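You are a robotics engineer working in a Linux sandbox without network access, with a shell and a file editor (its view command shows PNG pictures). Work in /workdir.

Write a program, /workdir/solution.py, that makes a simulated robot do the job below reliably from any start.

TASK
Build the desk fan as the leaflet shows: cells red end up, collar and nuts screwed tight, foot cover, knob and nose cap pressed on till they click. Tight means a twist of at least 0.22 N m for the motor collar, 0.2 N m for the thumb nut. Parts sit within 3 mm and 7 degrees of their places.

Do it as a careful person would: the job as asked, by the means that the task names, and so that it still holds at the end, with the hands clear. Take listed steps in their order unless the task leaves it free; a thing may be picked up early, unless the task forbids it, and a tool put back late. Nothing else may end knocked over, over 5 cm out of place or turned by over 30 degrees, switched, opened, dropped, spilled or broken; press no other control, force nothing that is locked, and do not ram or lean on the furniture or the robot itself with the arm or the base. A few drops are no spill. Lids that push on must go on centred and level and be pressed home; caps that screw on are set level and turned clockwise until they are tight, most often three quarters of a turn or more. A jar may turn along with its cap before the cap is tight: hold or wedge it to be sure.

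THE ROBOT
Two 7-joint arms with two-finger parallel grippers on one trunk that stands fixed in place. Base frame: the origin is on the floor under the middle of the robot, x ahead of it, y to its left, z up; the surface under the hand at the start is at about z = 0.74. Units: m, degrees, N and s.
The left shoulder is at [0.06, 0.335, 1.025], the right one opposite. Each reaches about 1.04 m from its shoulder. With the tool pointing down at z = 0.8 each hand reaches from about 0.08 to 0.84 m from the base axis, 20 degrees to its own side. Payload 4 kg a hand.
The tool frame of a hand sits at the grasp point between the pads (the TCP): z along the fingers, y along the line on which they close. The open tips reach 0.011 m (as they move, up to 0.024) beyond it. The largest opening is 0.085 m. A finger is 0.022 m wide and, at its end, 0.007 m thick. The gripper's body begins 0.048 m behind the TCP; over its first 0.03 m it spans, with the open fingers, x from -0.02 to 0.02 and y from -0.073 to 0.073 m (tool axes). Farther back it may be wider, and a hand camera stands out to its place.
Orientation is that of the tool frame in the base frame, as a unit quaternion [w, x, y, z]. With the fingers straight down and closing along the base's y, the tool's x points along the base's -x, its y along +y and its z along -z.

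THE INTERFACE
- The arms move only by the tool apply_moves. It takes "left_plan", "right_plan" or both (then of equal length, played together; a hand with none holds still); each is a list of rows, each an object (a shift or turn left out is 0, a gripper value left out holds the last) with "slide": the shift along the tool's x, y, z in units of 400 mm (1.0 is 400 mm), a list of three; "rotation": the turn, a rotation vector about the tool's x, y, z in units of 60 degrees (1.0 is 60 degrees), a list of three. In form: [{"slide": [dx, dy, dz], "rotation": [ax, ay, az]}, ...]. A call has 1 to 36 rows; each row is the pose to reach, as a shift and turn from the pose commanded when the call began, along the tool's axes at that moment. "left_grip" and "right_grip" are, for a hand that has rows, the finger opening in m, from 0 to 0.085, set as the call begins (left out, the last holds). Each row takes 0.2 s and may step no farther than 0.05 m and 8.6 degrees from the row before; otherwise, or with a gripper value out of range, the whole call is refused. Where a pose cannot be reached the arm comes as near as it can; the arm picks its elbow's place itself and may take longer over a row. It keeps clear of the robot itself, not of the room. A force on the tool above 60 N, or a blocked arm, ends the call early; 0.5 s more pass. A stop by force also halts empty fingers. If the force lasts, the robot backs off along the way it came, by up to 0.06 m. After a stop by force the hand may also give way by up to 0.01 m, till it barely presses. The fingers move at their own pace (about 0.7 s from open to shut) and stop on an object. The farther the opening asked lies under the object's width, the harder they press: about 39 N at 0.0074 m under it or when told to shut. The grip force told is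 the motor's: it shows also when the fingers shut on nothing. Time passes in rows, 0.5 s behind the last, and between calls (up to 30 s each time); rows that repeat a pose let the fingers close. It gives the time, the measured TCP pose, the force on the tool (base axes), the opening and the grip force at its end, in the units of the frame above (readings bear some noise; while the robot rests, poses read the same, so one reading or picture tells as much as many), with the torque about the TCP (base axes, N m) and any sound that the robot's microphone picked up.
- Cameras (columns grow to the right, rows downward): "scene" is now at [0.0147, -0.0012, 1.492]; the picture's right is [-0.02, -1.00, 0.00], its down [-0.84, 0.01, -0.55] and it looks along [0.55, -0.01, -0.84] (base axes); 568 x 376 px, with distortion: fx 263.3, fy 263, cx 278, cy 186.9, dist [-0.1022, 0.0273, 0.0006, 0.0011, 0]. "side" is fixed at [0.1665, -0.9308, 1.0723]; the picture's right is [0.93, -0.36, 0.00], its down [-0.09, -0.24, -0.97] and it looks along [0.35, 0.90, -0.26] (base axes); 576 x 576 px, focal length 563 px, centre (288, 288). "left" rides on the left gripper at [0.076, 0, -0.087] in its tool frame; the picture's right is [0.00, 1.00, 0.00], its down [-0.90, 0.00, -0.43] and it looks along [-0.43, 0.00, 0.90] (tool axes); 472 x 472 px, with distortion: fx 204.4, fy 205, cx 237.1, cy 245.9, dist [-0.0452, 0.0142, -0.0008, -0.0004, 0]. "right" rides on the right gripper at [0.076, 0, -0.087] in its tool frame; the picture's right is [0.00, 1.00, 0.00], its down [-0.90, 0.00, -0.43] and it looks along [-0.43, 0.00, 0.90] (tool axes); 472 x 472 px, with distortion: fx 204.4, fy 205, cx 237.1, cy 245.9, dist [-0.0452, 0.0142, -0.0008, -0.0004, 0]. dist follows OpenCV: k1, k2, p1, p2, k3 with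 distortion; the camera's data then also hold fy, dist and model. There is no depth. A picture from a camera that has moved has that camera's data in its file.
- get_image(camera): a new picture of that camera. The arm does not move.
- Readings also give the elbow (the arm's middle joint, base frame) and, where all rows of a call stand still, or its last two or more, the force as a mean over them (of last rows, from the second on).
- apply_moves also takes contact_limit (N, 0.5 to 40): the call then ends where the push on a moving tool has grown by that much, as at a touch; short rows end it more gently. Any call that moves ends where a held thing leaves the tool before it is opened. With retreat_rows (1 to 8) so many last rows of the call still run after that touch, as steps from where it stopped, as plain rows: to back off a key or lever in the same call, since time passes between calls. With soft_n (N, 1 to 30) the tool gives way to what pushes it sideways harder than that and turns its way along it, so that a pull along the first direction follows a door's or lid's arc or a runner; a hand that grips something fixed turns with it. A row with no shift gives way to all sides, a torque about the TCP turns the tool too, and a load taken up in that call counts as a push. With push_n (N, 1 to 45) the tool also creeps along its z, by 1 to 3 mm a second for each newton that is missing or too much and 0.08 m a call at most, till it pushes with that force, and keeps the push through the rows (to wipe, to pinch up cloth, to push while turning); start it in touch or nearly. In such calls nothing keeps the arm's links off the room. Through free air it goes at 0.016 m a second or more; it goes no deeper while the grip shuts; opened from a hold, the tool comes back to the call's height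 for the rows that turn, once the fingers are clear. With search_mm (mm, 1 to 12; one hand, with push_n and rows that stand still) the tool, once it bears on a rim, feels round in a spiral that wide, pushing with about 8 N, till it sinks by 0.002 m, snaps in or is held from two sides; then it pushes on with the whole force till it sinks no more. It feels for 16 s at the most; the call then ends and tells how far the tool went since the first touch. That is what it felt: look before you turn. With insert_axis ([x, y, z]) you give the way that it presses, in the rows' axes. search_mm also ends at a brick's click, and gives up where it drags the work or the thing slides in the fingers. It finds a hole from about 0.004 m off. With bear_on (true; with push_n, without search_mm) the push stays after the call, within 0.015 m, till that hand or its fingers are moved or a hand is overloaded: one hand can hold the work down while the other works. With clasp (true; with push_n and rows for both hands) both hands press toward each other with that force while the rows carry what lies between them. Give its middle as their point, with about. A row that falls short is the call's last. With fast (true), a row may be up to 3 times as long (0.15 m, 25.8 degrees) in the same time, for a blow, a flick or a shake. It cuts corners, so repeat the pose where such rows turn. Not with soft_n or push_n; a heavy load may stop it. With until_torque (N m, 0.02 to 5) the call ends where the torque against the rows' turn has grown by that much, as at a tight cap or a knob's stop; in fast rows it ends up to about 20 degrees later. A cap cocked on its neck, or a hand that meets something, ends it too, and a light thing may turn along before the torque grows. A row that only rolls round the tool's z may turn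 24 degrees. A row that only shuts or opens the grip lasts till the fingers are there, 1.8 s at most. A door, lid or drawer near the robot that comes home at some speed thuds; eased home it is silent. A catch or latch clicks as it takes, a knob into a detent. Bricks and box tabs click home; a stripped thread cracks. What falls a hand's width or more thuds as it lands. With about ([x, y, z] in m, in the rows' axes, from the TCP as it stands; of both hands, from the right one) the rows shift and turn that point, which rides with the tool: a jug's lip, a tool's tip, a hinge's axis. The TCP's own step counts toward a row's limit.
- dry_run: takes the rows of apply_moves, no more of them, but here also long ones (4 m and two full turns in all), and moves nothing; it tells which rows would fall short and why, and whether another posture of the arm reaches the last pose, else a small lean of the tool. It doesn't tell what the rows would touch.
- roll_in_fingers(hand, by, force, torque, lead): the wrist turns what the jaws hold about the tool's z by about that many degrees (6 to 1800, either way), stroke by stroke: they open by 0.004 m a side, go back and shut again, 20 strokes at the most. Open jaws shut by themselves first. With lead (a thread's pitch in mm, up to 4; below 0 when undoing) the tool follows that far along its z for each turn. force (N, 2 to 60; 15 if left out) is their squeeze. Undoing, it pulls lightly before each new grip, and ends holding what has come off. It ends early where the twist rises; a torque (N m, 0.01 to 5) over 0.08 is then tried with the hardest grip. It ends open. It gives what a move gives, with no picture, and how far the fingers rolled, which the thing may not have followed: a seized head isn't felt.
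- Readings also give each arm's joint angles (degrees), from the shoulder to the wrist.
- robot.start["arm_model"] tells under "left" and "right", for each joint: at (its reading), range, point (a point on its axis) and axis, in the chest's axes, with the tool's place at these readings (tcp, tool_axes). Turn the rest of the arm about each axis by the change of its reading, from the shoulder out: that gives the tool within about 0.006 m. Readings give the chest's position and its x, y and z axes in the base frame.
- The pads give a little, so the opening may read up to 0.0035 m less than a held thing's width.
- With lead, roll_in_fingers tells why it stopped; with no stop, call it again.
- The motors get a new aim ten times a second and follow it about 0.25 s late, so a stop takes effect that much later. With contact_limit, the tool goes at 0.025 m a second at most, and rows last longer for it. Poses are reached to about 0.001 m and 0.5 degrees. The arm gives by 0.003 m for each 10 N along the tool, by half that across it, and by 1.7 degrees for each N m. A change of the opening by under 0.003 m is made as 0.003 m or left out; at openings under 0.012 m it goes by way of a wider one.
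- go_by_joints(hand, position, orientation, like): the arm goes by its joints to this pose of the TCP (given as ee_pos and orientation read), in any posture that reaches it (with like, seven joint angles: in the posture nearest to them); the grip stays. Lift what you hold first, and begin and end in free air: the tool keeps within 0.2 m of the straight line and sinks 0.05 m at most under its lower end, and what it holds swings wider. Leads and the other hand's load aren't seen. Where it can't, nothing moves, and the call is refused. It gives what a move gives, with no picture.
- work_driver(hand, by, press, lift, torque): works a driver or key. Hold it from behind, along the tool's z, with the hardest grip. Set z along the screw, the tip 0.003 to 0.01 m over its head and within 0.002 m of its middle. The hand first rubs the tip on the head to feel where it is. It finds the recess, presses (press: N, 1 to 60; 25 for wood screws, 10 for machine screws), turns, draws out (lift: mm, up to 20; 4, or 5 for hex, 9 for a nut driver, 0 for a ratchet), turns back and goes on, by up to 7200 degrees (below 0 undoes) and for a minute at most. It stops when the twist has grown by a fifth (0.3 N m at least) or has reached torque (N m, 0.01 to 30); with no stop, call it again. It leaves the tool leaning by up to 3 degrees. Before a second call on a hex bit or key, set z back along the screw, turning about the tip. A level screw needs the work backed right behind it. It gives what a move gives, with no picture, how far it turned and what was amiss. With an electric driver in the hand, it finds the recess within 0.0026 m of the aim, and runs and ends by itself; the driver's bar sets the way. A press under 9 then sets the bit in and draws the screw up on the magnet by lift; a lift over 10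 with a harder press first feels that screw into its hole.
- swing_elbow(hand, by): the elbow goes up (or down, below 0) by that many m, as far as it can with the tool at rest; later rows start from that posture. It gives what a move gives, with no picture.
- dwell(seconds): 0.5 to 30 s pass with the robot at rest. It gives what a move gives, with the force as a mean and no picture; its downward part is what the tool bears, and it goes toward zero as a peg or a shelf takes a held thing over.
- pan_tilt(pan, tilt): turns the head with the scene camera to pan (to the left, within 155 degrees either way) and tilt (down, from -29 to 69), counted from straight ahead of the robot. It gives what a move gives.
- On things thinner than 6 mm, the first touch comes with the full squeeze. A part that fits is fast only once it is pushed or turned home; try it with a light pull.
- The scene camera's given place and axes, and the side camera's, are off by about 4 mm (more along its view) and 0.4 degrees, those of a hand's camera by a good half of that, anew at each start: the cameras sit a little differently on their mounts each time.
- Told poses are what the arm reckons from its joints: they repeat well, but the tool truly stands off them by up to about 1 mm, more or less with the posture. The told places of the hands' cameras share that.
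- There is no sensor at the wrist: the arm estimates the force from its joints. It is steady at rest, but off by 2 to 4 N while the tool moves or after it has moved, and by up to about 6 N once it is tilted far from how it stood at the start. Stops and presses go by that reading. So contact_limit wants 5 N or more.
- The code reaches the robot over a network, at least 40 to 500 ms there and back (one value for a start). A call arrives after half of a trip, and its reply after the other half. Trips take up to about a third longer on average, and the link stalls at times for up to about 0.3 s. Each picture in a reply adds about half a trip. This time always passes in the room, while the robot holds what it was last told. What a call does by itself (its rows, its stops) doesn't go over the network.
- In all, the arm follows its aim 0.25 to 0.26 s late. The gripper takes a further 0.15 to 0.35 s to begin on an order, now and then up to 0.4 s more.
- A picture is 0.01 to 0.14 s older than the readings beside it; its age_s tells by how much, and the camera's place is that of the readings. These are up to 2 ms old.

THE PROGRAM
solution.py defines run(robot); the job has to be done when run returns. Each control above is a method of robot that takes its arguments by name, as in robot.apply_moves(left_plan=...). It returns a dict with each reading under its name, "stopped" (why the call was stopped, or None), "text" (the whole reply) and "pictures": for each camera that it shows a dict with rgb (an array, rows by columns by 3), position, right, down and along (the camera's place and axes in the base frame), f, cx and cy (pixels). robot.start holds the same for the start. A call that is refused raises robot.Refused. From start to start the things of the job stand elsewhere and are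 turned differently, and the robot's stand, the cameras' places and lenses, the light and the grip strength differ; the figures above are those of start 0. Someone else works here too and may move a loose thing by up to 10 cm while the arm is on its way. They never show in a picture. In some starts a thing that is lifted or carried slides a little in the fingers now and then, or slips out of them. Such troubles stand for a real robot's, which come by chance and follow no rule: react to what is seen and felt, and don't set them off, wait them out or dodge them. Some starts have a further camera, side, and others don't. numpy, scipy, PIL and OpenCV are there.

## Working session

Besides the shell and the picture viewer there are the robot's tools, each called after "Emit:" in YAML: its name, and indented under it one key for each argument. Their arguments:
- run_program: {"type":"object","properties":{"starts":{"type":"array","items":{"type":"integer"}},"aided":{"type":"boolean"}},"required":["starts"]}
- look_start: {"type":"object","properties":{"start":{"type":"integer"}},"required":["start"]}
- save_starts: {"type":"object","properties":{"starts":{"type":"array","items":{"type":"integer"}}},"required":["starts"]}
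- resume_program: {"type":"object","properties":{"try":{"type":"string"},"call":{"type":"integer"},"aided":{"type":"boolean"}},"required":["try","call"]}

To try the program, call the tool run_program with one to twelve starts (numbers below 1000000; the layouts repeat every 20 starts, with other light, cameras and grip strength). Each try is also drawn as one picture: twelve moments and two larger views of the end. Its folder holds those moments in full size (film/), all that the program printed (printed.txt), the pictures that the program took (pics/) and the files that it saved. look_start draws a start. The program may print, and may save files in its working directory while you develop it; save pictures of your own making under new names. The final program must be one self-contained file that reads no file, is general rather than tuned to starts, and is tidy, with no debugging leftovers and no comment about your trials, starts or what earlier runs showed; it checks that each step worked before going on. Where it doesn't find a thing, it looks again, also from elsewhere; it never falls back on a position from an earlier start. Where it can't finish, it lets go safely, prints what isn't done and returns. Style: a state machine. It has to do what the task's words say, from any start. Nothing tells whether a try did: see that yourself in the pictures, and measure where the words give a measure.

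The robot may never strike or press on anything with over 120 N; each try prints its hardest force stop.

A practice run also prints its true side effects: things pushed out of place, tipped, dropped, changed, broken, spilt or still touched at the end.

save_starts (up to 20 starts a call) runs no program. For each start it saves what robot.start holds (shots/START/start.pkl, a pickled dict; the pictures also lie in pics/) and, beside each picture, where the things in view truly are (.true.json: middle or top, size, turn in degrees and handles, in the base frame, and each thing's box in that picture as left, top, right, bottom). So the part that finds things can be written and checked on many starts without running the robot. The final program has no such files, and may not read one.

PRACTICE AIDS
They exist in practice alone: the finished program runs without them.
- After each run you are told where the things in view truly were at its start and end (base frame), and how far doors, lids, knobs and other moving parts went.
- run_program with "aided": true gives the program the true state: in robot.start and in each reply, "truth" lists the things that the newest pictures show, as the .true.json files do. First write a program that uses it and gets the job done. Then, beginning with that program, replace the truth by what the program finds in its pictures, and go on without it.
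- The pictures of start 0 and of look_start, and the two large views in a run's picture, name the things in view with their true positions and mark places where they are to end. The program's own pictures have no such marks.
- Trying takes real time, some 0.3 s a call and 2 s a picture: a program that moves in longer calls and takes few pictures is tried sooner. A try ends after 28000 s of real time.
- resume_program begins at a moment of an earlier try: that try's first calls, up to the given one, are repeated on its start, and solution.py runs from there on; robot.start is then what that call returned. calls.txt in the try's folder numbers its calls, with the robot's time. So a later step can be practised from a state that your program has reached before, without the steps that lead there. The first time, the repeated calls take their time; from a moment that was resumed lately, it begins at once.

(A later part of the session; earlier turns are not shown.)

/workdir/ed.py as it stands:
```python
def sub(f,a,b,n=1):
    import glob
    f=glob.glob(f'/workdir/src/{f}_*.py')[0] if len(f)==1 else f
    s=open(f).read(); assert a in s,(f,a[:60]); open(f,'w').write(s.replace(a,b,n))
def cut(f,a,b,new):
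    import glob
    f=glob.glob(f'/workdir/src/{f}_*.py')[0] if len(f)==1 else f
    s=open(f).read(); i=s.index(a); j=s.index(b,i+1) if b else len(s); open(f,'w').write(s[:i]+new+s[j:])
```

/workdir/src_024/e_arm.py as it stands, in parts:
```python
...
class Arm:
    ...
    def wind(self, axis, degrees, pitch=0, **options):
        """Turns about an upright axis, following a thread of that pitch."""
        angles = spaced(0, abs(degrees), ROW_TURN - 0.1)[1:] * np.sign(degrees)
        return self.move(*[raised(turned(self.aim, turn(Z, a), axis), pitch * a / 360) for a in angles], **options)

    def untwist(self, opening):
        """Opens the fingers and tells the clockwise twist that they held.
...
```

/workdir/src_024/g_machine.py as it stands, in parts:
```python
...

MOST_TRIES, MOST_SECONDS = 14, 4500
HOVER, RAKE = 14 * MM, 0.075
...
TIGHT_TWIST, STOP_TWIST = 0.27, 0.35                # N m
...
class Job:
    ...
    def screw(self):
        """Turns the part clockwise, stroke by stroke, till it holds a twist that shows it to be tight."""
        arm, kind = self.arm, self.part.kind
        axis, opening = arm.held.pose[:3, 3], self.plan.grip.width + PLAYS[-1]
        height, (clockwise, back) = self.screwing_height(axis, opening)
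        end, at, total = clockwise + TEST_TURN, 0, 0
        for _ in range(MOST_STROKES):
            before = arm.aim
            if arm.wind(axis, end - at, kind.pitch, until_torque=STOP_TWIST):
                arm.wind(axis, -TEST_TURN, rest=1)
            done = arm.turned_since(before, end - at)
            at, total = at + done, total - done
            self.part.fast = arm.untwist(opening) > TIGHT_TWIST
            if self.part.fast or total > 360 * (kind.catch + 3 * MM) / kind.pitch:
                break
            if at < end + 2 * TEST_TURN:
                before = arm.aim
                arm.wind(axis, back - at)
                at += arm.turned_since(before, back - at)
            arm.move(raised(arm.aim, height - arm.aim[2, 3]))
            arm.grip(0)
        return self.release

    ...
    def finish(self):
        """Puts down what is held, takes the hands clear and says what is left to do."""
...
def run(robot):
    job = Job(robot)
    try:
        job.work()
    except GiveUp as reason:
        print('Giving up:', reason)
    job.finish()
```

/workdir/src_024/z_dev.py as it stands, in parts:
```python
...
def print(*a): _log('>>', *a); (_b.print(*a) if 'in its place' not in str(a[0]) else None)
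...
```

```bash
cd /workdir; awk '/LOOK foot cover/{f=1} /LOOK speed knob/{f=0} f' runs/027_start38/log.txt | grep -v -E "^      (swing|#)|still|^MAKE|^PICK" | cut -c1-235
```

```text
LOOK foot cover #168 t=381 r=643 
      joints [-25.4, 43.0, -43.4, 134.0, -56.0, -24.4, 68.2] [474.9 251.  786.5] t154.9 y-12
   locate foot cover [649.1 188.3 759.6] t90.4 y-179 c0.95 e0.85 n388 h1.0 m0.93 TRUTH d=[ 0.4 -1.3 -0.6] tilt 90 yaw -113.0 z [0.74, 0.78]
   plan 7.0s left seat None cost 4.1 w69 tip [ 1.5 39.5 34.5] | lean 45 tw 57 op 83 fall 0.0 c 1.9 [649.1 188.3 759.6] t90.4 y-179 | lean 45 tw 82 op 83 fall 0.0 c 2.2 [641.9 177.3 798. ] t90.0 y-135
   load [0.  0.8 5.7] [ 0.4 -0.5  0.7] w 0.0688 [  0.65 239.  ] TRUTH d=[-0.9 -2.7 -0.4] tilt 90 yaw -113.0 z [0.74, 0.78]
CARRY foot cover #180 t=411 r=677 
   load [-0.8  0.9  5. ] [ 0.1 -0.2  0.7] w 0.0688 [  0.57 239.  ] TRUTH d=[ 0.1 -1.5 -2.2] tilt 91 yaw -33.0 z [0.755, 0.873]
PUT_DOWN foot cover #182 t=416 r=683 
LOOK foot cover #184 t=419 r=687 
      joints [4.8, 32.7, 14.9, 130.2, 81.4, -27.5, -66.0] [497.5 275.  809.5] t151.4 y-11
   locate foot cover [642.  176.  797.5] t90.2 y-134 c0.93 e0.87 n272 h1.0 m0.92 TRUTH d=[ 0.2 -2.  -0.6] tilt 90 yaw 136.0 z [0.74, 0.856]
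   plan 0.3s left seat 0 cost 4.6 w40 tip [  0.  -10.6  51.2] | lean 53 tw 126 op 54 fall 0.0 c 3.3 [642.  176.  797.5] t90.2 y-134 | lean 37 tw -50 op 54 fall 0.0 c 1.3 [ 454.2 -190.8  758. ] t0.0 y-0
      joints [45.2, 39.4, 52.2, 97.2, 140.9, -55.2, -146.2] [554.  216.7 884.3] t173.1 y-13
      unfold left None [-28.1, 8.1, 5.2, 101.7, -0.8, 70.4, 33.6]
   load [-5.3 -0.2 13.1] [-0.2  0.1 -0.2] w 0.04 [ 0.49 93.  ] TRUTH d=[ 1.7 -2.3 -0.2] tilt 90 yaw 44.0 z [0.74, 0.856]
CARRY foot cover #198 t=459 r=717 
      joints [-17.4, 47.0, -9.3, 123.5, -120.5, 42.2, -5.7] [592.1 224.  820.6] t126.7 y135
   load [-5.4 -1.1 13. ] [-0.   0.1 -0.7] w 0.04 [ 0.21 83.  ] TRUTH d=[  1.1  37.  -10.7] tilt 3 yaw -90.0 z [0.86, 0.935]
   load [5.7 0.1 7.1] [-0.2 -1.2  0. ] w 0.04 [ 0.73 84.  ] TRUTH d=[ 0.  32.3  0.6] tilt 3 yaw -90.0 z [0.86, 0.935]
   slid? True 2.2s
   load [5.7 0.1 7.1] [-0.2 -1.2  0. ] w 0.04 [ 0.73 84.  ] TRUTH d=[ 0.  32.3  0.6] tilt 3 yaw -90.0 z [0.86, 0.935]
>> The foot cover has slid in the fingers.
NEW_GOAL foot cover #201 t=468 r=732 
   plan 0.0s left seat 0 cost 4.6 w40 tip [ 0.1 -4.8 41.7] | lean 52 tw 128 op 54 fall 0.0 c 3.3 [642.  176.  797.5] t90.2 y-134 | lean 38 tw -50 op 54 fall 0.0 c 1.4 [ 454.2 -190.8  758. ] t0.0 y-0
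CARRY foot cover #201 t=468 r=732 
   load [5.7 0.1 7.2] [-0.  -0.1  0.1] w 0.04 [ 0.74 84.  ] TRUTH d=[-0.7 32.5 -0.1] tilt 2 yaw -90.0 z [0.85, 0.924]
   base [ 561.2 -190.9  740.2] -0.07 [  0.79 415.  ]
INSERT foot cover #203 t=471 r=736 
BACK_OFF foot cover #211 t=506 r=811 gap 13.1
CARRY foot cover #212 t=507 r=813 
   load [ 5.8  0.1 10.2] [ 0.2 -0.4 -0.3] w 0.04 [ 0.55 88.  ] TRUTH d=[-0.2 29.9  0.9] tilt 5 yaw -90.0 z [0.844, 0.924]
   slid? True 0.3s
   load [ 5.8  0.1 10.2] [ 0.2 -0.4 -0.3] w 0.04 [ 0.55 88.  ] TRUTH d=[-0.2 29.9  0.9] tilt 5 yaw -90.0 z [0.844, 0.924]
>> The foot cover has slid in the fingers.
NEW_GOAL foot cover #215 t=511 r=819 
   plan 0.0s left seat 0 cost 4.6 w40 tip [ 0.1 -2.9 44.1] | lean 52 tw 127 op 54 fall 0.0 c 3.3 [642.  176.  797.5] t90.2 y-134 | lean 39 tw -51 op 54 fall 0.0 c 1.4 [ 456.2 -190.8  758.2] t0.0 y-0
CARRY foot cover #215 t=511 r=819 
   load [ 5.8  0.2 10.3] [ 0.1 -0.2 -0.1] w 0.04 [ 0.56 89.  ] TRUTH d=[-0.2 29.7  0. ] tilt 5 yaw -91.0 z [0.846, 0.925]
   base [ 560.3 -191.7  740.2] -0.13 [  0.78 398.  ]
INSERT foot cover #217 t=513 r=822 
BACK_OFF foot cover #225 t=556 r=905 gap 58.7
NEW_GOAL foot cover #226 t=557 r=907 
   plan 0.1s left seat None cost 4.6 w40 tip [ 0.2 -2.9 44.1] | lean 51 tw 128 op 54 fall 0.0 c 3.3 [642.  176.  797.5] t90.2 y-134 | lean 39 tw 2 op 54 fall 0.0 c 3.6 [567.5 181.7 740. ] t0.0 y75
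CARRY foot cover #226 t=557 r=907 
   load [ 5.8 -0.2 20.3] [-0.5  0.   0.6] w 0.04 [ 0.4 98. ] TRUTH d=[-16.7   4.3   6. ] tilt 0 yaw -15.0 z [0.74, 0.809]
   slid? True 0.3s
   load [ 5.8 -0.2 20.3] [-0.5  0.   0.6] w 0.04 [ 0.4 98. ] TRUTH d=[-16.7   4.3   6. ] tilt 0 yaw -15.0 z [0.74, 0.809]
>> The foot cover has slid in the fingers.
NEW_GOAL foot cover #228 t=564 r=917 
   plan 0.1s left seat None cost 4.6 w40 tip [-0.2  3.4 51.9] | lean 51 tw 127 op 54 fall 0.0 c 3.3 [642.  176.  797.5] t90.2 y-134 | lean 39 tw 4 op 54 fall 0.0 c 3.6 [567.5 181.7 740. ] t0.0 y75
CARRY foot cover #228 t=564 r=917 
      joints [-11.7, 44.6, -39.7, 129.3, -40.6, -36.3, 49.7] [555.6 185.7 815.7] t141.3 y-16
   load [ 5.8 -0.3 20.3] [-0. -0. -0.] w 0.04 [ 0.4 93. ] TRUTH d=[-16.7   4.4   6.5] tilt 0 yaw -15.0 z [0.747, 0.817]
PUT_DOWN foot cover #231 t=567 r=923 
LOOK foot cover #233 t=570 r=925 
      joints [4.8, 38.0, -17.0, 130.6, -22.5, -28.7, 23.8] [550.7 186.  815.6] t141.3 y-15
      joints [9.3, 27.9, -8.3, 136.6, -27.3, -7.7, 28.7] [442.1 218.8 809.6] t157.5 y-17
   search foot cover 5.9s: [584.3 176.  739.4] t0.2 y75 c0.93 e0.87 n322 h0 m0.81 | [732.5 376.9 760. ] t90.0 y45 c0.81 e0.50 n140 h0 m0.41
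   locate foot cover [584.3 176.  739.4] t0.2 y75 c0.93 e0.87 n322 h0 m0.81 TRUTH d=[-0.8 -2.  -0.1] tilt 0 yaw -15.0 z [0.74, 0.809]
   locate foot cover [584.7 176.2 739.1] t0.4 y75 c0.93 e0.85 n554 h0 m0.79 TRUTH d=[-0.5 -2.  -0.4] tilt 0 yaw -15.0 z [0.74, 0.809]
      joints [77.0, 39.3, 40.3, 137.8, -21.7, -6.1, -8.4] [404.  155.3 796.2] t149.4 y-21
   locate foot cover [584.6 176.1 739.3] t0.4 y75 c0.92 e0.79 n851 h1.0 m0.84 TRUTH d=[-0.6 -2.  -0.2] tilt 0 yaw -15.0 z [0.74, 0.809]
   plan 0.1s left seat 0 cost 0.1 w40 tip [ 0.  0. 43.] | lean 0 tw 2 op 54 fall 0.0 c 0.0 [584.6 176.1 739.3] t0.4 y75 | lean 0 tw -37 op 54 fall 0.0 c 0.1 [ 455.3 -191.4  758.2] t0.0 y-0
   load [0.8 1.1 7.6] [0.4 0.  0.1] w 0.04 [  0.84 165.  ] TRUTH d=[-0.1 -1.7 -1.2] tilt 1 yaw -15.0 z [0.74, 0.81]
CARRY foot cover #250 t=600 r=954 
DROPPED foot cover #251 t=602 r=956 
>> The foot cover has slipped out of the fingers.
BACK_OFF foot cover #252 t=604 r=957 
LOOK foot cover #253 t=605 r=958 
      joints [15.4, 33.1, -11.9, 135.3, -23.5, -13.1, 26.0] [436.1 150.8 790.6] t156.0 y-26
   search foot cover 15.1s: [576.5 140.  758.9] t89.6 y-106 c0.92 e0.81 n989 h1.0 m0.85
   locate foot cover [576.5 140.  758.9] t89.6 y-106 c0.92 e0.81 n989 h1.0 m0.85 TRUTH d=[-0.3 -1.  -0.9] tilt 90 yaw -17.0 z [0.74, 0.78]
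LOOK foot cover #261 t=616 r=983 
      joints [1.4, 34.3, -18.8, 135.2, -36.4, -15.4, 39.5] [459.9 211.8 790.3] t155.8 y-17
   search foot cover 23.3s: [596.8 205.7 759.3] t90.2 y-70 c0.93 e0.79 n931 h0 m0.73
   locate foot cover [576.4 139.8 759. ] t89.7 y-84 c0.93 e0.79 n931 h0 m0.73 TRUTH d=[-0.4 -1.2 -0.8] tilt 90 yaw -17.0 z [0.74, 0.78]
   search foot cover 35.3s: [576.3 139.8 759. ] t89.8 y-67 c0.91 e0.75 n1208 h1.0 m0.78
   locate foot cover [576.3 139.8 758.9] t89.7 y-72 c0.92 e0.75 n1209 h1.0 m0.79 TRUTH d=[-0.5 -1.2 -0.9] tilt 90 yaw -17.0 z [0.74, 0.78]
   plan 3.3s left seat None cost 3.6 w69 tip [-0.4 40.8 34.5] | lean 37 tw -0 op 83 fall 0.0 c 1.1 [576.3 139.8 758.9] t89.7 y108 | lean 53 tw 55 op 83 fall 0.0 c 2.5 [617.3 154.4 798. ] t90.0 y-120
   load [0.  1.  4.5] [ 0.1 -0.2 -0. ] w 0.0688 [  0.92 176.  ] TRUTH d=[-0.6 -1.3 -0.9] tilt 90 yaw -17.0 z [0.74, 0.78]
CARRY foot cover #278 t=686 r=1091 
      joints [36.6, 41.6, 28.0, 132.9, 29.5, -33.1, -34.7] [538.1 187.9 792.5] t143.1 y-17
   load [0.3 0.8 4.3] [ 0.1  0.  -0.1] w 0.0688 [  0.69 175.  ] TRUTH d=[ 0.2 -0.7 -0.1] tilt 90 yaw 52.0 z [0.753, 0.87]
   slid? False 0.6s
   load [0.3 0.8 4.3] [ 0.1  0.  -0.1] w 0.0688 [  0.69 175.  ] TRUTH d=[ 0.2 -0.7 -0.1] tilt 90 yaw 52.0 z [0.753, 0.87]
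PUT_DOWN foot cover #280 t=692 r=1099 
LOOK foot cover #282 t=695 r=1102 
      joints [-8.3, 29.3, -20.2, 135.7, -8.5, -7.6, 18.4] [456.5 231.9 816.8] t154.8 y-16
   locate foot cover [617.7 153.9 797.3] t90.3 y-120 c0.93 e0.95 n264 h1.0 m1.01 TRUTH d=[-0.3 -2.1 -0.9] tilt 90 yaw 151.0 z [0.74, 0.856]
   plan 0.1s left seat 0 cost 6.1 w40 tip [ 0.  -1.4 55.6] | lean 45 tw -22 op 54 fall 0.0 c 1.7 [617.7 153.9 797.3] t90.3 y-120 | lean 45 tw 126 op 54 fall 0.0 c 3.6 [ 455.3 -191.4  758.2] t0.0 y-0
   load [-0.4  1.  20.3] [ 0.4 -0.5  0.1] w 0.04 [  0.89 222.  ] TRUTH d=[ 0.3 -1.7 -1.1] tilt 90 yaw 61.0 z [0.74, 0.856]
CARRY foot cover #295 t=718 r=1120 
      joints [-19.1, 43.7, -34.6, 132.6, -3.2, -32.3, 34.5] [555.7 189.5 831.8] t134.5 y-30
   load [-0.9  0.4 20.5] [ 0.3 -0.5  0.2] w 0.04 [  0.78 224.  ] TRUTH d=[ 0.5 -2.2 -0. ] tilt 0 yaw -90.0 z [0.852, 0.921]
   base [ 559.9 -191.9  740.4] -0.33 [  0.63 802.  ]
INSERT foot cover #298 t=726 r=1132 
PRESS foot cover #300 t=733 r=1141 gap 0.9
   push 22: clicks 1 ['830.2/3', '830.1/7', '830.1/8', '830.1/12', '830.0/13', '830.0/16', '829.9/18', '829.6/20', '828.5/20snap', '828.6/1'] 
CHECK foot cover #311 t=744 r=1163 
>> The foot cover is in its place.
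   check choose [ 454.3 -191.1  757.2] t0.3 y-0 c0.95 e0.86 n370 h1.0 m0.80 off [-0.6 -0.1 -1.2] TRUTH d=[-0.1 -1.2 -0.1] tilt 0 yaw -90.0 z [0.758, 0.827]
```

```bash
cd /workdir; for s in 22 31 26 29 33 37 35; do echo == $s; grep -B4 -A7 "has slid" runs/027_start$s/log.txt | grep -E "load|INSERT|BACK|PRESS|RELEASE|PUT|search_mm" | uniq | cut -c1-150; done; grep -h -c "" runs/027_*/log.txt | tr '\n' ' '; grep -h "^   check" runs/027_*/log.txt | grep -v "check choose" | cut -c1-200; grep -h "^   check" runs/027_*/log.txt | sed 's/.* m\([0-9.]*\) off.*/\1/' | sort -n | head -12 | tr '\n' ' '
```

```text
== 22
   load [ 4.2 -0.7  8.7] [-0.2  0.5  0. ] w 0.04 [  0.26 225.  ] TRUTH d=[ 0.2 -2.8  5.6] tilt 6 yaw 89.0 z [0.841, 0.923]
   load [ 6.4 -1.2 14.9] [-0.1 -5.9  0. ] w 0.04 [  0.89 226.  ] TRUTH d=[ 0.8  0.9 -0.6] tilt 6 yaw 89.0 z [0.841, 0.923]
   load [ 6.6 -1.  14.8] [ 0.  -0.1  0.1] w 0.04 [  0.91 226.  ] TRUTH d=[ 1.2 -0.4 -0.6] tilt 1 yaw 90.0 z [0.852, 0.922]
INSERT foot cover #208 t=500 r=812 
== 31
   load [ 6.5 -0.2 10.5] [ 0.4 -0.4 -0.2] w 0.0402 [  0.55 238.  ] TRUTH d=[0.3 1.8 0.3] tilt 0 yaw 90.0 z [0.852, 0.921]
   load [ 6.8 -0.1 11.1] [ 0.3 -0.3 -0.3] w 0.0402 [  0.82 239.  ] TRUTH d=[ 0.4  1.7 -0.4] tilt 0 yaw 90.0 z [0.852, 0.921]
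   load [ 6.9 -0.  11.1] [-0.1 -0.   0. ] w 0.0402 [  0.84 239.  ] TRUTH d=[ 0.4  2.1 -0.8] tilt 0 yaw 90.0 z [0.852, 0.922]
== 26
   load [-1.2  0.  15.8] [ 0.4 -0.6 -0.5] w 0.0241 [  0.54 111.  ] TRUTH d=[-0.9  0.5 -1.2] tilt 1 yaw -90.0 z [0.781, 0.861]
   load [-1.1 -0.3 15.8] [ 0.1 -0.2  0.1] w 0.0241 [  0.57 112.  ] TRUTH d=[-0.8  0.5 -1.5] tilt 1 yaw -90.0 z [0.784, 0.864]
INSERT speed switch #118 t=292 r=516 
   load [ 3.7  1.7 12.4] [ 0.9 -1.   0.2] w 0.0401 [  0.33 222.  ] TRUTH d=[0.9 1.1 1.7] tilt 4 yaw 90.0 z [0.845, 0.922]
   load [ 5.1  0.9 15.1] [ 0.3 -4.7 -0.2] w 0.0401 [  0.74 225.  ] TRUTH d=[ 0.3 -0.8 -1.2] tilt 4 yaw 90.0 z [0.845, 0.922]
   load [ 5.   0.8 15.1] [-0.   0.2  0. ] w 0.0401 [  0.76 224.  ] TRUTH d=[ 0.3 -1.2 -1.3] tilt 0 yaw 90.0 z [0.853, 0.923]
INSERT foot cover #204 t=477 r=735 
== 29
   load [ 3.5 -1.2 16. ] [ 0.  -0.2 -0.1] w 0.04 [  0.4 224. ] TRUTH d=[-1.2 -4.8 -4.1] tilt 0 yaw -91.0 z [0.852, 0.922]
   load [ 6.5  0.8 10.3] [-0.1 -0.4 -0.2] w 0.04 [  0.88 224.  ] TRUTH d=[ 0.9  0.9 -1.3] tilt 0 yaw -91.0 z [0.852, 0.922]
   load [ 6.2  0.7 10.3] [-0.1  0.1 -0.1] w 0.04 [  0.85 224.  ] TRUTH d=[ 1.   0.2 -1.1] tilt 0 yaw -90.0 z [0.852, 0.922]
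INSERT foot cover #197 t=451 r=712 
== 33
   load [ 2.9 -1.4 14.8] [-1.  -1.3 -0.4] w 0.0399 [  0.41 222.  ] TRUTH d=[-1.4 -5.4 -2.8] tilt 0 yaw -90.0 z [0.853, 0.923]
   load [6.4 0.1 9.9] [-1.  -0.8  0.2] w 0.0399 [  0.84 237.  ] TRUTH d=[ 0.3  0.5 -1.1] tilt 0 yaw -90.0 z [0.853, 0.923]
   load [6.4 0.1 9.8] [-0.1  0.1 -0.1] w 0.0399 [  0.84 236.  ] TRUTH d=[ 0.4  0.6 -1.8] tilt 1 yaw -90.0 z [0.853, 0.923]
INSERT foot cover #197 t=479 r=742 
== 37
   load [-0.1  0.7 15.2] [-0.1 -0.2  2.2] w 0.0044 [  0.62 416.  ] TRUTH d=[-0.1 -2.5 -0.8] tilt 1 yaw -90.0 z [0.846, 0.907]
   load [-0.5  0.7 15.3] [-0.2 -0.2 -0.1] w 0.0044 [  0.61 417.  ] TRUTH d=[ 0.3 -2.8 -1.2] tilt 1 yaw -90.0 z [0.85, 0.91]
== 35
   load [-2.1 -0.1 14.5] [ 0.1  0.4 -2.7] w 0.0055 [  0.43 338.  ] TRUTH d=[0.4 0.2 1.9] tilt 1 yaw -90.0 z [0.846, 0.906]
   load [-2.5  0.2 16.9] [-0.2 -1.  -2.8] w 0.0055 [  0.69 349.  ] TRUTH d=[-0.1 -0.2 -0.1] tilt 1 yaw -90.0 z [0.846, 0.906]
   load [-2.4  0.1 16.8] [0.1 0.1 0.2] w 0.0055 [  0.72 402.  ] TRUTH d=[-0.1 -0.2 -0.5] tilt 0 yaw -91.0 z [0.851, 0.908]
455 441 490 445 447 498 444 460 519 469 456 557 0.21 0.21 0.23 0.24 0.24 0.25 0.26 0.26 0.27 0.27 0.27 0.28 
```

```bash
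cd /workdir; grep -h "push " runs/027_*/log.txt | grep -E "push 46|clicks 0" | cut -c1-260 | head -24; grep -h "search_mm" runs/027_*/log.txt | wc -l;  for f in runs/027_*/log.txt; do awk -v f=$f '/^INSERT/{p=$2" "$3} /search_mm/{print substr(f,10,7), p}' $f; done | sed 's/#.*//' | sort | uniq -c | awk '{printf "%s:%s %s %s; ", $2,$3,$4,$1}'; grep -h "^   mount" runs/027_*/log.txt | cut -c1-100
```

```text
   push 22: clicks 0 ['830.7/4', '830.7/6', '830.7/8', '830.6/11', '830.6/12', '830.8/15', '830.8/16', '830.7/19', '830.7/21', '830.5/23', '830.4/24', '830.9/4'] 
   push 46: clicks 1 ['852.2/4', '852.2/5', '852.1/7', '852.1/9', '852.0/11', '852.0/13', '852.0/15', '851.9/17', '851.6/18', '851.5/20', '851.3/22', '851.3/24', '850.5/24snap', '851.1/3'] 
   push 22: clicks 0 ['854.9/4', '854.8/8', '854.3/10', '854.3/15', '854.2/16', '854.1/20', '854.1/22', '854.0/24', '854.7/4'] 
   push 46: clicks 1 ['867.7/5', '867.7/7', '867.6/10', '867.5/13', '867.5/15', '867.5/19', '867.5/21', '867.5/23', '866.5/25snap', '866.6/1'] 
   push 22: clicks 0 ['828.5/3', '828.4/7', '828.4/8', '828.4/12', '828.3/14', '828.3/17', '828.3/19', '828.2/22', '827.9/24', '828.4/4'] 
   push 46: clicks 1 ['852.1/4', '852.1/5', '852.0/7', '852.0/10', '851.9/11', '851.9/14', '851.9/16', '851.5/18', '851.4/20', '851.3/21', '851.1/23snap', '850.9/0'] 
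   push 22: clicks 0 ['854.4/3', '854.4/4', '854.4/6', '854.1/8', '854.1/9', '854.0/12', '854.1/14', '854.0/16', '853.9/17', '853.8/20', '853.7/21', '852.4/22', '852.8/2'] 
   push 46: clicks 1 ['868.8/3', '868.8/4', '868.7/6', '868.7/8', '868.7/10', '868.6/13', '868.5/14', '868.6/17', '868.5/18', '868.5/21', '868.4/22', '867.6/24snap', '867.8/1'] 
   push 22: clicks 0 ['825.2/2', '825.2/3', '825.2/5', '825.1/7', '825.1/8', '825.1/11', '825.0/12', '824.9/15', '824.8/16', '824.4/18', '823.9/19', '823.7/19', '824.1/0'] 
   push 46: clicks 1 ['837.3/2', '837.2/4', '837.1/6', '837.0/8', '837.0/9', '836.9/11', '836.9/12', '837.0/14', '837.0/16', '836.9/17', '836.8/20', '836.7/21', '836.5/22', '835.9/25snap', '836.4/2'] 
   push 22: clicks 0 ['854.9/6', '854.9/8', '854.9/10', '854.5/15', '854.5/16', '854.4/21', '854.4/23', '853.9/25', '854.2/3'] 
   push 46: clicks 1 ['867.5/5', '867.4/6', '867.3/9', '867.2/14', '867.2/15', '867.1/20', '867.0/22', '867.0/26', '866.9/28', '866.0/31snap', '866.4/4'] 
   push 22: clicks 0 ['854.3/2', '854.3/6', '854.4/8', '854.3/12', '854.3/14', '854.2/18', '854.2/19', '854.0/23', '854.4/1'] 
   push 46: clicks 1 ['867.9/6', '867.8/8', '867.6/9', '867.6/13', '867.5/14', '867.4/18', '867.4/20', '867.3/23', '867.2/25', '866.7/27snap', '866.7/2'] 
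   push 22: clicks 0 ['824.3/2', '824.3/5', '824.3/7', '824.2/10', '824.2/11', '824.2/14', '824.3/16', '824.2/19', '824.1/20', '823.7/23', '824.0/1'] 
   push 46: clicks 1 ['836.4/3', '836.3/5', '836.2/6', '836.1/9', '836.0/11', '835.9/14', '835.8/16', '835.6/19', '835.5/20', '835.1/22', '834.6/24snap', '835.0/3'] 
   push 22: clicks 0 ['854.5/6', '854.4/8', '854.4/12', '854.4/14', '854.3/17', '854.3/19', '854.2/21', '854.1/23', '853.7/24', '851.4/24', '850.9/26', '851.1/2'] 
   push 46: clicks 1 ['867.1/4', '867.0/6', '866.9/9', '866.9/10', '866.9/12', '867.0/15', '867.0/17', '866.9/20', '867.0/22', '866.9/25', '866.1/25snap', '866.4/1'] 
   push 22: clicks 0 ['825.6/8', '825.6/9', '825.5/12', '825.5/13', '825.4/16', '825.4/18', '825.3/21', '825.2/22', '825.0/24', '823.5/24', '822.4/24', '821.4/25', '821.9/1'] 
   push 46: clicks 1 ['836.0/3', '836.0/5', '835.9/6', '835.8/9', '835.8/10', '835.7/13', '835.6/15', '835.6/16', '833.9/16snap', '834.7/2'] 
29
start24:bush  2; start26:bush  2; start26:speed switch 1; start26:thumb nut 1; start29:bush  1; start32:nose cap 1; start32:thumb nut 1; start35:bush  2; start35:motor  1; start35:thumb nut 1; start36:nose cap 1; start36:rotor  1; start36:thumb nut 2; start37:bush  1; start37:foot cover 1; start38:bush  1; start38:cell  1; start38:foot cover 4; start38:nose cap 1; start38:thumb nut 3;    mount 0.5s [511.5 -90.9 740. ] 0.02 [   0.72 3597.  ] [ 0.3 -0.2  0.3] [0. 0. 0.] [-0.07  0.03  4
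   mount 2.5s [510.4 -89.7 740. ] 0.06 [   0.77 3588.  ] [-0.4  0.7  1. ] [0. 0. 0.] [-0.07  0.02  4
   mount 1.4s [611.  -89.4 740.1] 0.12 [   0.83 3688.  ] [ 1.1  0.7 -0.7] [0. 0. 0.] [-0.08  0.05  4
   mount 0.9s [609.7 -89.3 740.1] -0.03 [   0.79 3613.  ] [ 2.3 -0.1 -0.6] [0. 0. 0.] [-0.19  0.11  
   mount 2.4s [660.3 -90.8 740. ] 0.2 [   0.75 3656.  ] [ 1.9 -2.8 -0.7] [0. 0. 0.] [-0.09  0.07  4.
   mount 0.5s [660.  -89.1 740.1] 0.01 [   0.75 3574.  ] [-0.1  1.4  1.7] [0. 0. 0.] [-0.09  0.09  4
   mount 1.3s [ 611.  -140.3  740. ] -0.08 [   0.8 3605. ] [ 2.5  1.9 -3.3] [0. 0. 0.] [ 0.   -0.   
   mount 0.4s [ 609.  -139.5  740.1] 0.2 [   0.73 3572.  ] [1.1 2.8 3. ] [0. 0. 0.] [ 0.01 -0.    4.
   mount 1.0s [ 560.6 -188.9  740. ] 0.1 [   0.81 3645.  ] [-0.5  1.7 -1.9] [0. 0. 0.] [-0.04  0.03 
   mount 2.6s [ 560.2 -190.3  740. ] -0.11 [   0.82 3642.  ] [ 0.1  1.2 -2.1] [0. 0. 0.] [-0.08  0.0
   mount 0.6s [659.8  12.1 740. ] 0.14 [   0.79 3648.  ] [ 2.8  2.1 -4.6] [0. 0. 0.] [-0.07  0.03  4
   mount 0.5s [661.5  10.1 740. ] 0.19 [   0.75 3616.  ] [ 2.1  0.3 -3.1] [0. 0. 0.] [-0.07  0.05  4
   mount 2.3s [ 510.9 -139.1  740. ] -0.15 [   0.83 3692.  ] [ 0.4 -0.8 -1.7] [0. 0. 0.] [-0.03 -0.1
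   mount 0.5s [ 509.6 -140.6  740.1] -0.11 [   0.79 3594.  ] [-0.8  0.5  1.9] [0. 0. 0.] [-0.   -0.0
   mount 71.2s [ 611.5 -189.5  740. ] -0.06 [   0.64 3626.  ] [-1.5  0.7 -1.1] [0. 0. 0.] [-0.06  0.
   mount 2.8s [ 609.8 -189.3  740.1] 0.29 [   0.78 3656.  ] [ 2.8  2.  -0.7] [0. 0. 0.] [-0.11  0.07
   mount 1.7s [710.8 -40.6 740.1] -0.08 [   0.77 3597.  ] [-0.3  2.8  2.8] [0. 0. 0.] [-0.03  0.    
   mount 1.3s [709.1 -39.9 740.1] 0.0 [   0.79 3609.  ] [ 2.4  2.8 -2.1] [0. 0. 0.] [-0.07  0.04  4.
   mount 5.0s [ 659.4 -191.8  740. ] -0.14 [   0.76 3692.  ] [-0.4  1.4 -0.2] [0. 0. 0.] [-0.14  0.1
   mount 1.4s [ 659.7 -189.7  740.1] 0.02 [   0.82 3657.  ] [ 2.3  0.4 -0.6] [0. 0. 0.] [-0.09  0.09
   mount 25.1s [561.1 -41.  740. ] -0.06 [   0.54 3672.  ] [-3.3 -1.4 -4.2] [0. 0. 0.] [-0.06  0.02 
   mount 2.4s [560.8 -39.1 740. ] 0.06 [   0.75 3604.  ] [ 0.2 -0.7  2. ] [0. 0. 0.] [-0.04  0.    4
   mount 0.8s [ 559.7 -191.4  740.1] -0.15 [   0.79 3537.  ] [-3.5  0.6  1.9] [0. 0. 0.] [-0.06  0.0
   mount 1.7s [ 558.2 -190.1  740.2] -0.08 [   0.71 3610.  ] [-2.8  0.7  4.3] [0. 0. 0.] [-0.09  0.0
```

```bash
cd /workdir; python - <<'E'
exec(open('ed.py').read())
sub('g','MOST_TRIES, MOST_SECONDS = 14, 4500','MOST_TRIES, MOST_SECONDS = 20, 4500')
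sub('g','''            if arm.wind(axis, end - at, kind.pitch, until_torque=STOP_TWIST):
                arm.wind''','''            stopped = arm.wind(axis, end - at, kind.pitch, until_torque=STOP_TWIST)
            if stopped:
                arm.wind''')
sub('g','self.part.fast = arm.untwist(opening) > TIGHT_TWIST\n','self.part.fast = arm.untwist(opening) > TIGHT_TWIST and stopped\n')
sub('g','''        print('Giving up:', reason)
    job.finish()''','''        print('Giving up:', reason)
    finally:
        job.finish()''')
E
cat src/a_geometry.py
```

```text
"""Builds the desk fan of the leaflet with a two-armed robot.

The program keeps a model of the bench made of boxes and tubes, fits it to the hand cameras' pictures,
and takes each part through the states LOOK, PLAN, PICK, CARRY, FIT and CHECK. A part that was moved,
slipped or fell goes to SEARCH, and is set upright by PUT_DOWN if it needs that.
Poses are 4 x 4 matrices in the robot's base frame. Shapes are written in mm, all else is in m and degrees.
"""
import contextlib
import functools
import itertools
from dataclasses import dataclass

import cv2
import numpy as np
from scipy.ndimage import gaussian_filter1d, maximum_filter1d
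from scipy.spatial import cKDTree
from scipy.spatial.transform import Rotation

MM = 0.001
X, Y, Z = np.eye(3)


# ---------------------------------------------------------------- poses

def turn(axis, degrees=1.0):
    return cv2.Rodrigues(np.radians(degrees) * np.asarray(axis, float))[0]


def turn_of(matrix):
    """The rotation vector of a rotation matrix, in degrees."""
    return Rotation.from_matrix(matrix).as_rotvec(degrees=True)


def frame(origin=(0, 0, 0), axes=np.eye(3)):
    pose = np.eye(4)
    pose[:3, :3], pose[:3, 3] = axes, origin
    return pose


def inverse(pose):
    return frame(-pose[:3, :3].T @ pose[:3, 3], pose[:3, :3].T)


def apply(pose, points):
    return np.asarray(points) @ pose[:3, :3].T + pose[:3, 3]


def shifted(pose, shift):
    return frame(pose[:3, 3] + shift, pose[:3, :3])


def turned(pose, rotation, about):
    return frame(about + rotation @ (pose[:3, 3] - about), rotation @ pose[:3, :3])


def norm(vector):
    return np.linalg.norm(vector, axis=-1)


def unit(vector):
    return vector / np.maximum(norm(vector), 1e-12)[..., None]


def angle(a, b):
    return np.degrees(np.arccos(np.clip(np.sum(unit(a) * unit(b), axis=-1), -1, 1)))


def swing(a, b):
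    """The shortest rotation that takes direction a to direction b."""
    axis = np.cross(a, b)
    return turn(unit(axis) if norm(axis) > 1e-9 else X, angle(a, b))


def heading(degrees):
    return turn(Z, degrees)[:, 0]


def bearing(vector):
    return np.degrees(np.arctan2(vector[1], vector[0]))


def wrap(degrees):
    return (degrees + 180) % 360 - 180


def spaced(low, high, gap):
    return np.linspace(low, high, max(2, int(np.ceil((high - low) / gap)) + 1))


# ---------------------------------------------------------------- solids

SKIN = 0.25 * MM    # solids are this much smaller to a ray, so that they do not hide their own edges
CLOUD_GAP = 4 * MM


def segment(a, b):
    """Points along an edge, each followed by the edge's direction."""
    along = spaced(0, 1, min(0.25, 2 * MM / norm(b - a)))[1:-1, None]
    return np.hstack([a + along * (b - a), np.tile(unit(b - a), (len(along), 1))])


class Box:
    """edges names what shows in a picture: t the top, s the sides, b the bottom."""

    def __init__(self, x, y, z, colour=None, edges=''):
        self.low, self.high = np.sort(np.array([x, y, z], float) * MM).T
        self.colour, self.edges = colour, edges
        self.corners = np.array(list(itertools.product(*zip(self.low, self.high))))

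    def hit(self, eye, rays):
        a, b = (self.low + SKIN - eye) / rays, (self.high - SKIN - eye) / rays
        near, far = np.minimum(a, b).max(axis=1), np.maximum(a, b).min(axis=1)
        return np.where((near < far) & (near > 0), near, np.inf)

    def outline(self, eye):
        pairs = {'b': ((0, 2), (2, 6), (6, 4), (4, 0)), 't': ((1, 3), (3, 7), (7, 5), (5, 1)),
                 's': ((0, 1), (2, 3), (4, 5), (6, 7))}
        return [segment(self.corners[i], self.corners[j]) for edge in self.edges for i, j in pairs[edge]]

    def cloud(self):
        grid = np.stack(np.meshgrid(*map(spaced, self.low, self.high, [CLOUD_GAP] * 3)), -1).reshape(-1, 3)
        return grid[(np.isclose(grid, self.low) | np.isclose(grid, self.high)).any(axis=1)]


class Tube:
    """An upright cylinder. edges as for Box, and i the bore's top edge, u its bottom edge."""

    def __init__(self, z, radius, bore=0, colour=None, edges='', at=(0, 0)):
        self.at, self.z = np.array(at) * MM, np.array(z) * MM
        self.radius, self.bore = radius * MM, bore * MM
        self.colour, self.edges = colour, edges
        self.corners = np.vstack([self.circle(self.radius, height, np.inf)[:, :3] for height in self.z])

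    def circle(self, radius, height, gap):
        a = np.linspace(0, 2 * np.pi, max(16, int(2 * np.pi * radius / gap)), endpoint=False)
        c, s = np.cos(a), np.sin(a)
        return np.column_stack([self.at[0] + radius * c, self.at[1] + radius * s, height + 0 * a, -s, c, 0 * a])

    def hit(self, eye, rays):
        offset = eye[:2] - self.at
        a, b = rays[:, 0] ** 2 + rays[:, 1] ** 2, rays[:, :2] @ offset

        def span(radius):
            root = np.sqrt(np.maximum(b * b - a * (offset @ offset - radius ** 2), 0))
            return (-b - root) / a, (-b + root) / a

        low, high = (self.z[0] + SKIN - eye[2]) / rays[:, 2], (self.z[1] - SKIN - eye[2]) / rays[:, 2]
        near, far = span(self.radius - SKIN)
        near, far = np.maximum(near, np.minimum(low, high)), np.minimum(far, np.maximum(low, high))
        if self.bore:
            first, last = span(self.bore + SKIN)
            near = np.where((first <= near) & (near < last), last, near)
        return np.where((near < far) & (near > 0), near, np.inf)

    def outline(self, eye):
        circles = {'t': (self.radius, self.z[1]), 'b': (self.radius, self.z[0]),
                   'i': (self.bore, self.z[1]), 'u': (self.bore, self.z[0])}
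        lines = [self.circle(*circles[edge], 2 * MM) for edge in self.edges if edge != 's']
        offset = eye[:2] - self.at
        if 's' in self.edges and norm(offset) > self.radius:
            half = np.degrees(np.arccos(self.radius / norm(offset)))
            for side in (-half, half):
                point = self.at + self.radius * heading(bearing(offset) + side)[:2]
                lines.append(segment(np.append(point, self.z[0]), np.append(point, self.z[1])))
        return lines

    def cloud(self):
        walls = [(r, z) for z in spaced(*self.z, CLOUD_GAP) for r in {self.radius, self.bore or self.radius}]
        faces = [(r, z) for z in self.z for r in spaced(self.bore, self.radius, CLOUD_GAP)[:-1]]
        return np.vstack([self.circle(r, z, CLOUD_GAP)[:, :3] for r, z in walls + faces])


class Shape:
    """Solids in one frame. The open ones (grids, blades) are in a hand's way but hide nothing.

    The shape is searched for by the colours of its first few solids, its marks.
    """

    def __init__(self, *solids, open_solids=(), marks=1):
        self.solids, self.open_solids, self.marks = solids, open_solids, solids[:marks]
        self.corners = np.vstack([solid.corners for solid in (*solids, *open_solids)])
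        self.middle = (self.corners.min(axis=0) + self.corners.max(axis=0)) / 2
        self.radius = norm(self.corners - self.middle).max()
        self._cloud = None

    @property
    def cloud(self):
        if self._cloud is None:
            self._cloud = np.vstack([solid.cloud() for solid in (*self.solids, *self.open_solids)])
        return self._cloud

    def hits(self, pose, eye, rays, solids=None):
        """For each solid and each ray from the eye, how far away the ray meets it."""
        eye, rays = apply(inverse(pose), eye), rays @ pose[:3, :3] + 1e-12
        return np.array([solid.hit(eye, rays) for solid in solids or self.solids])


@dataclass(eq=False)
class Body:
    shape: Shape
    pose: np.ndarray = None

    @property
    def middle(self):
        return apply(self.pose, self.shape.middle)


def first_hit(bodies, eye, rays):
    """How far each ray goes before it meets one of the bodies."""
    distance = np.full(len(rays), np.inf)
    for body in bodies:
        offset = body.middle - eye
        near = offset @ offset - np.maximum(rays @ offset, 0) ** 2 < body.shape.radius ** 2
        if near.any():
            distance[near] = np.minimum(distance[near], body.shape.hits(body.pose, eye, rays[near]).min(axis=0))
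    return distance


class Skyline:
    """The uppermost points of a cloud, and the floor under them."""

    def __init__(self, cloud, floor=None):
        cloud = cloud[np.argsort(-cloud[:, 2])]
        cells = np.round(cloud[:, :2] / (2.5 * MM)).astype(int) @ (1, 4000)
        self.points, self.floor = cloud[np.unique(cells, return_index=True)[1]], floor
        self.x, self.y = self.points[:, 0].copy(), self.points[:, 1].copy()

    def rise(self, pose, boxes):
        """How far boxes in the pose's frame have to rise to be over it all; below zero if they are."""
        corners = apply(pose, np.where(np.array(list(itertools.product((0, 1), repeat=3)))[:, None], boxes[:, 1], boxes[:, 0]))
        rise = (self.floor(corners) - corners[..., 2]).max() if self.floor else -1.0
        up = pose[2, :3] + 1e-9
        for box, low, high in zip(boxes, corners.min(axis=0), corners.max(axis=0)):
            under = self.points[(self.x > low[0]) & (self.x < high[0]) & (self.y > low[1]) & (self.y < high[1])]
            if len(under) and under[:, 2].max() - low[2] > rise:
                ends = (box[:, None] - (under - pose[:3, 3]) @ pose[:3, :3]) / up
                enter, leave = ends.min(axis=0).max(axis=1), ends.max(axis=0).min(axis=1)
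                rise = max(rise, -enter[enter < leave].min(initial=1.0))
        return rise


def solid_boxes(shape, gap):
    """Boxes round a shape's solids, as low and high corners."""
    return np.array([[solid.corners.min(axis=0) - gap * (1 - Z), solid.corners.max(axis=0) + gap * (1 - Z)]
                     for solid in (*shape.solids, *shape.open_solids)])
```

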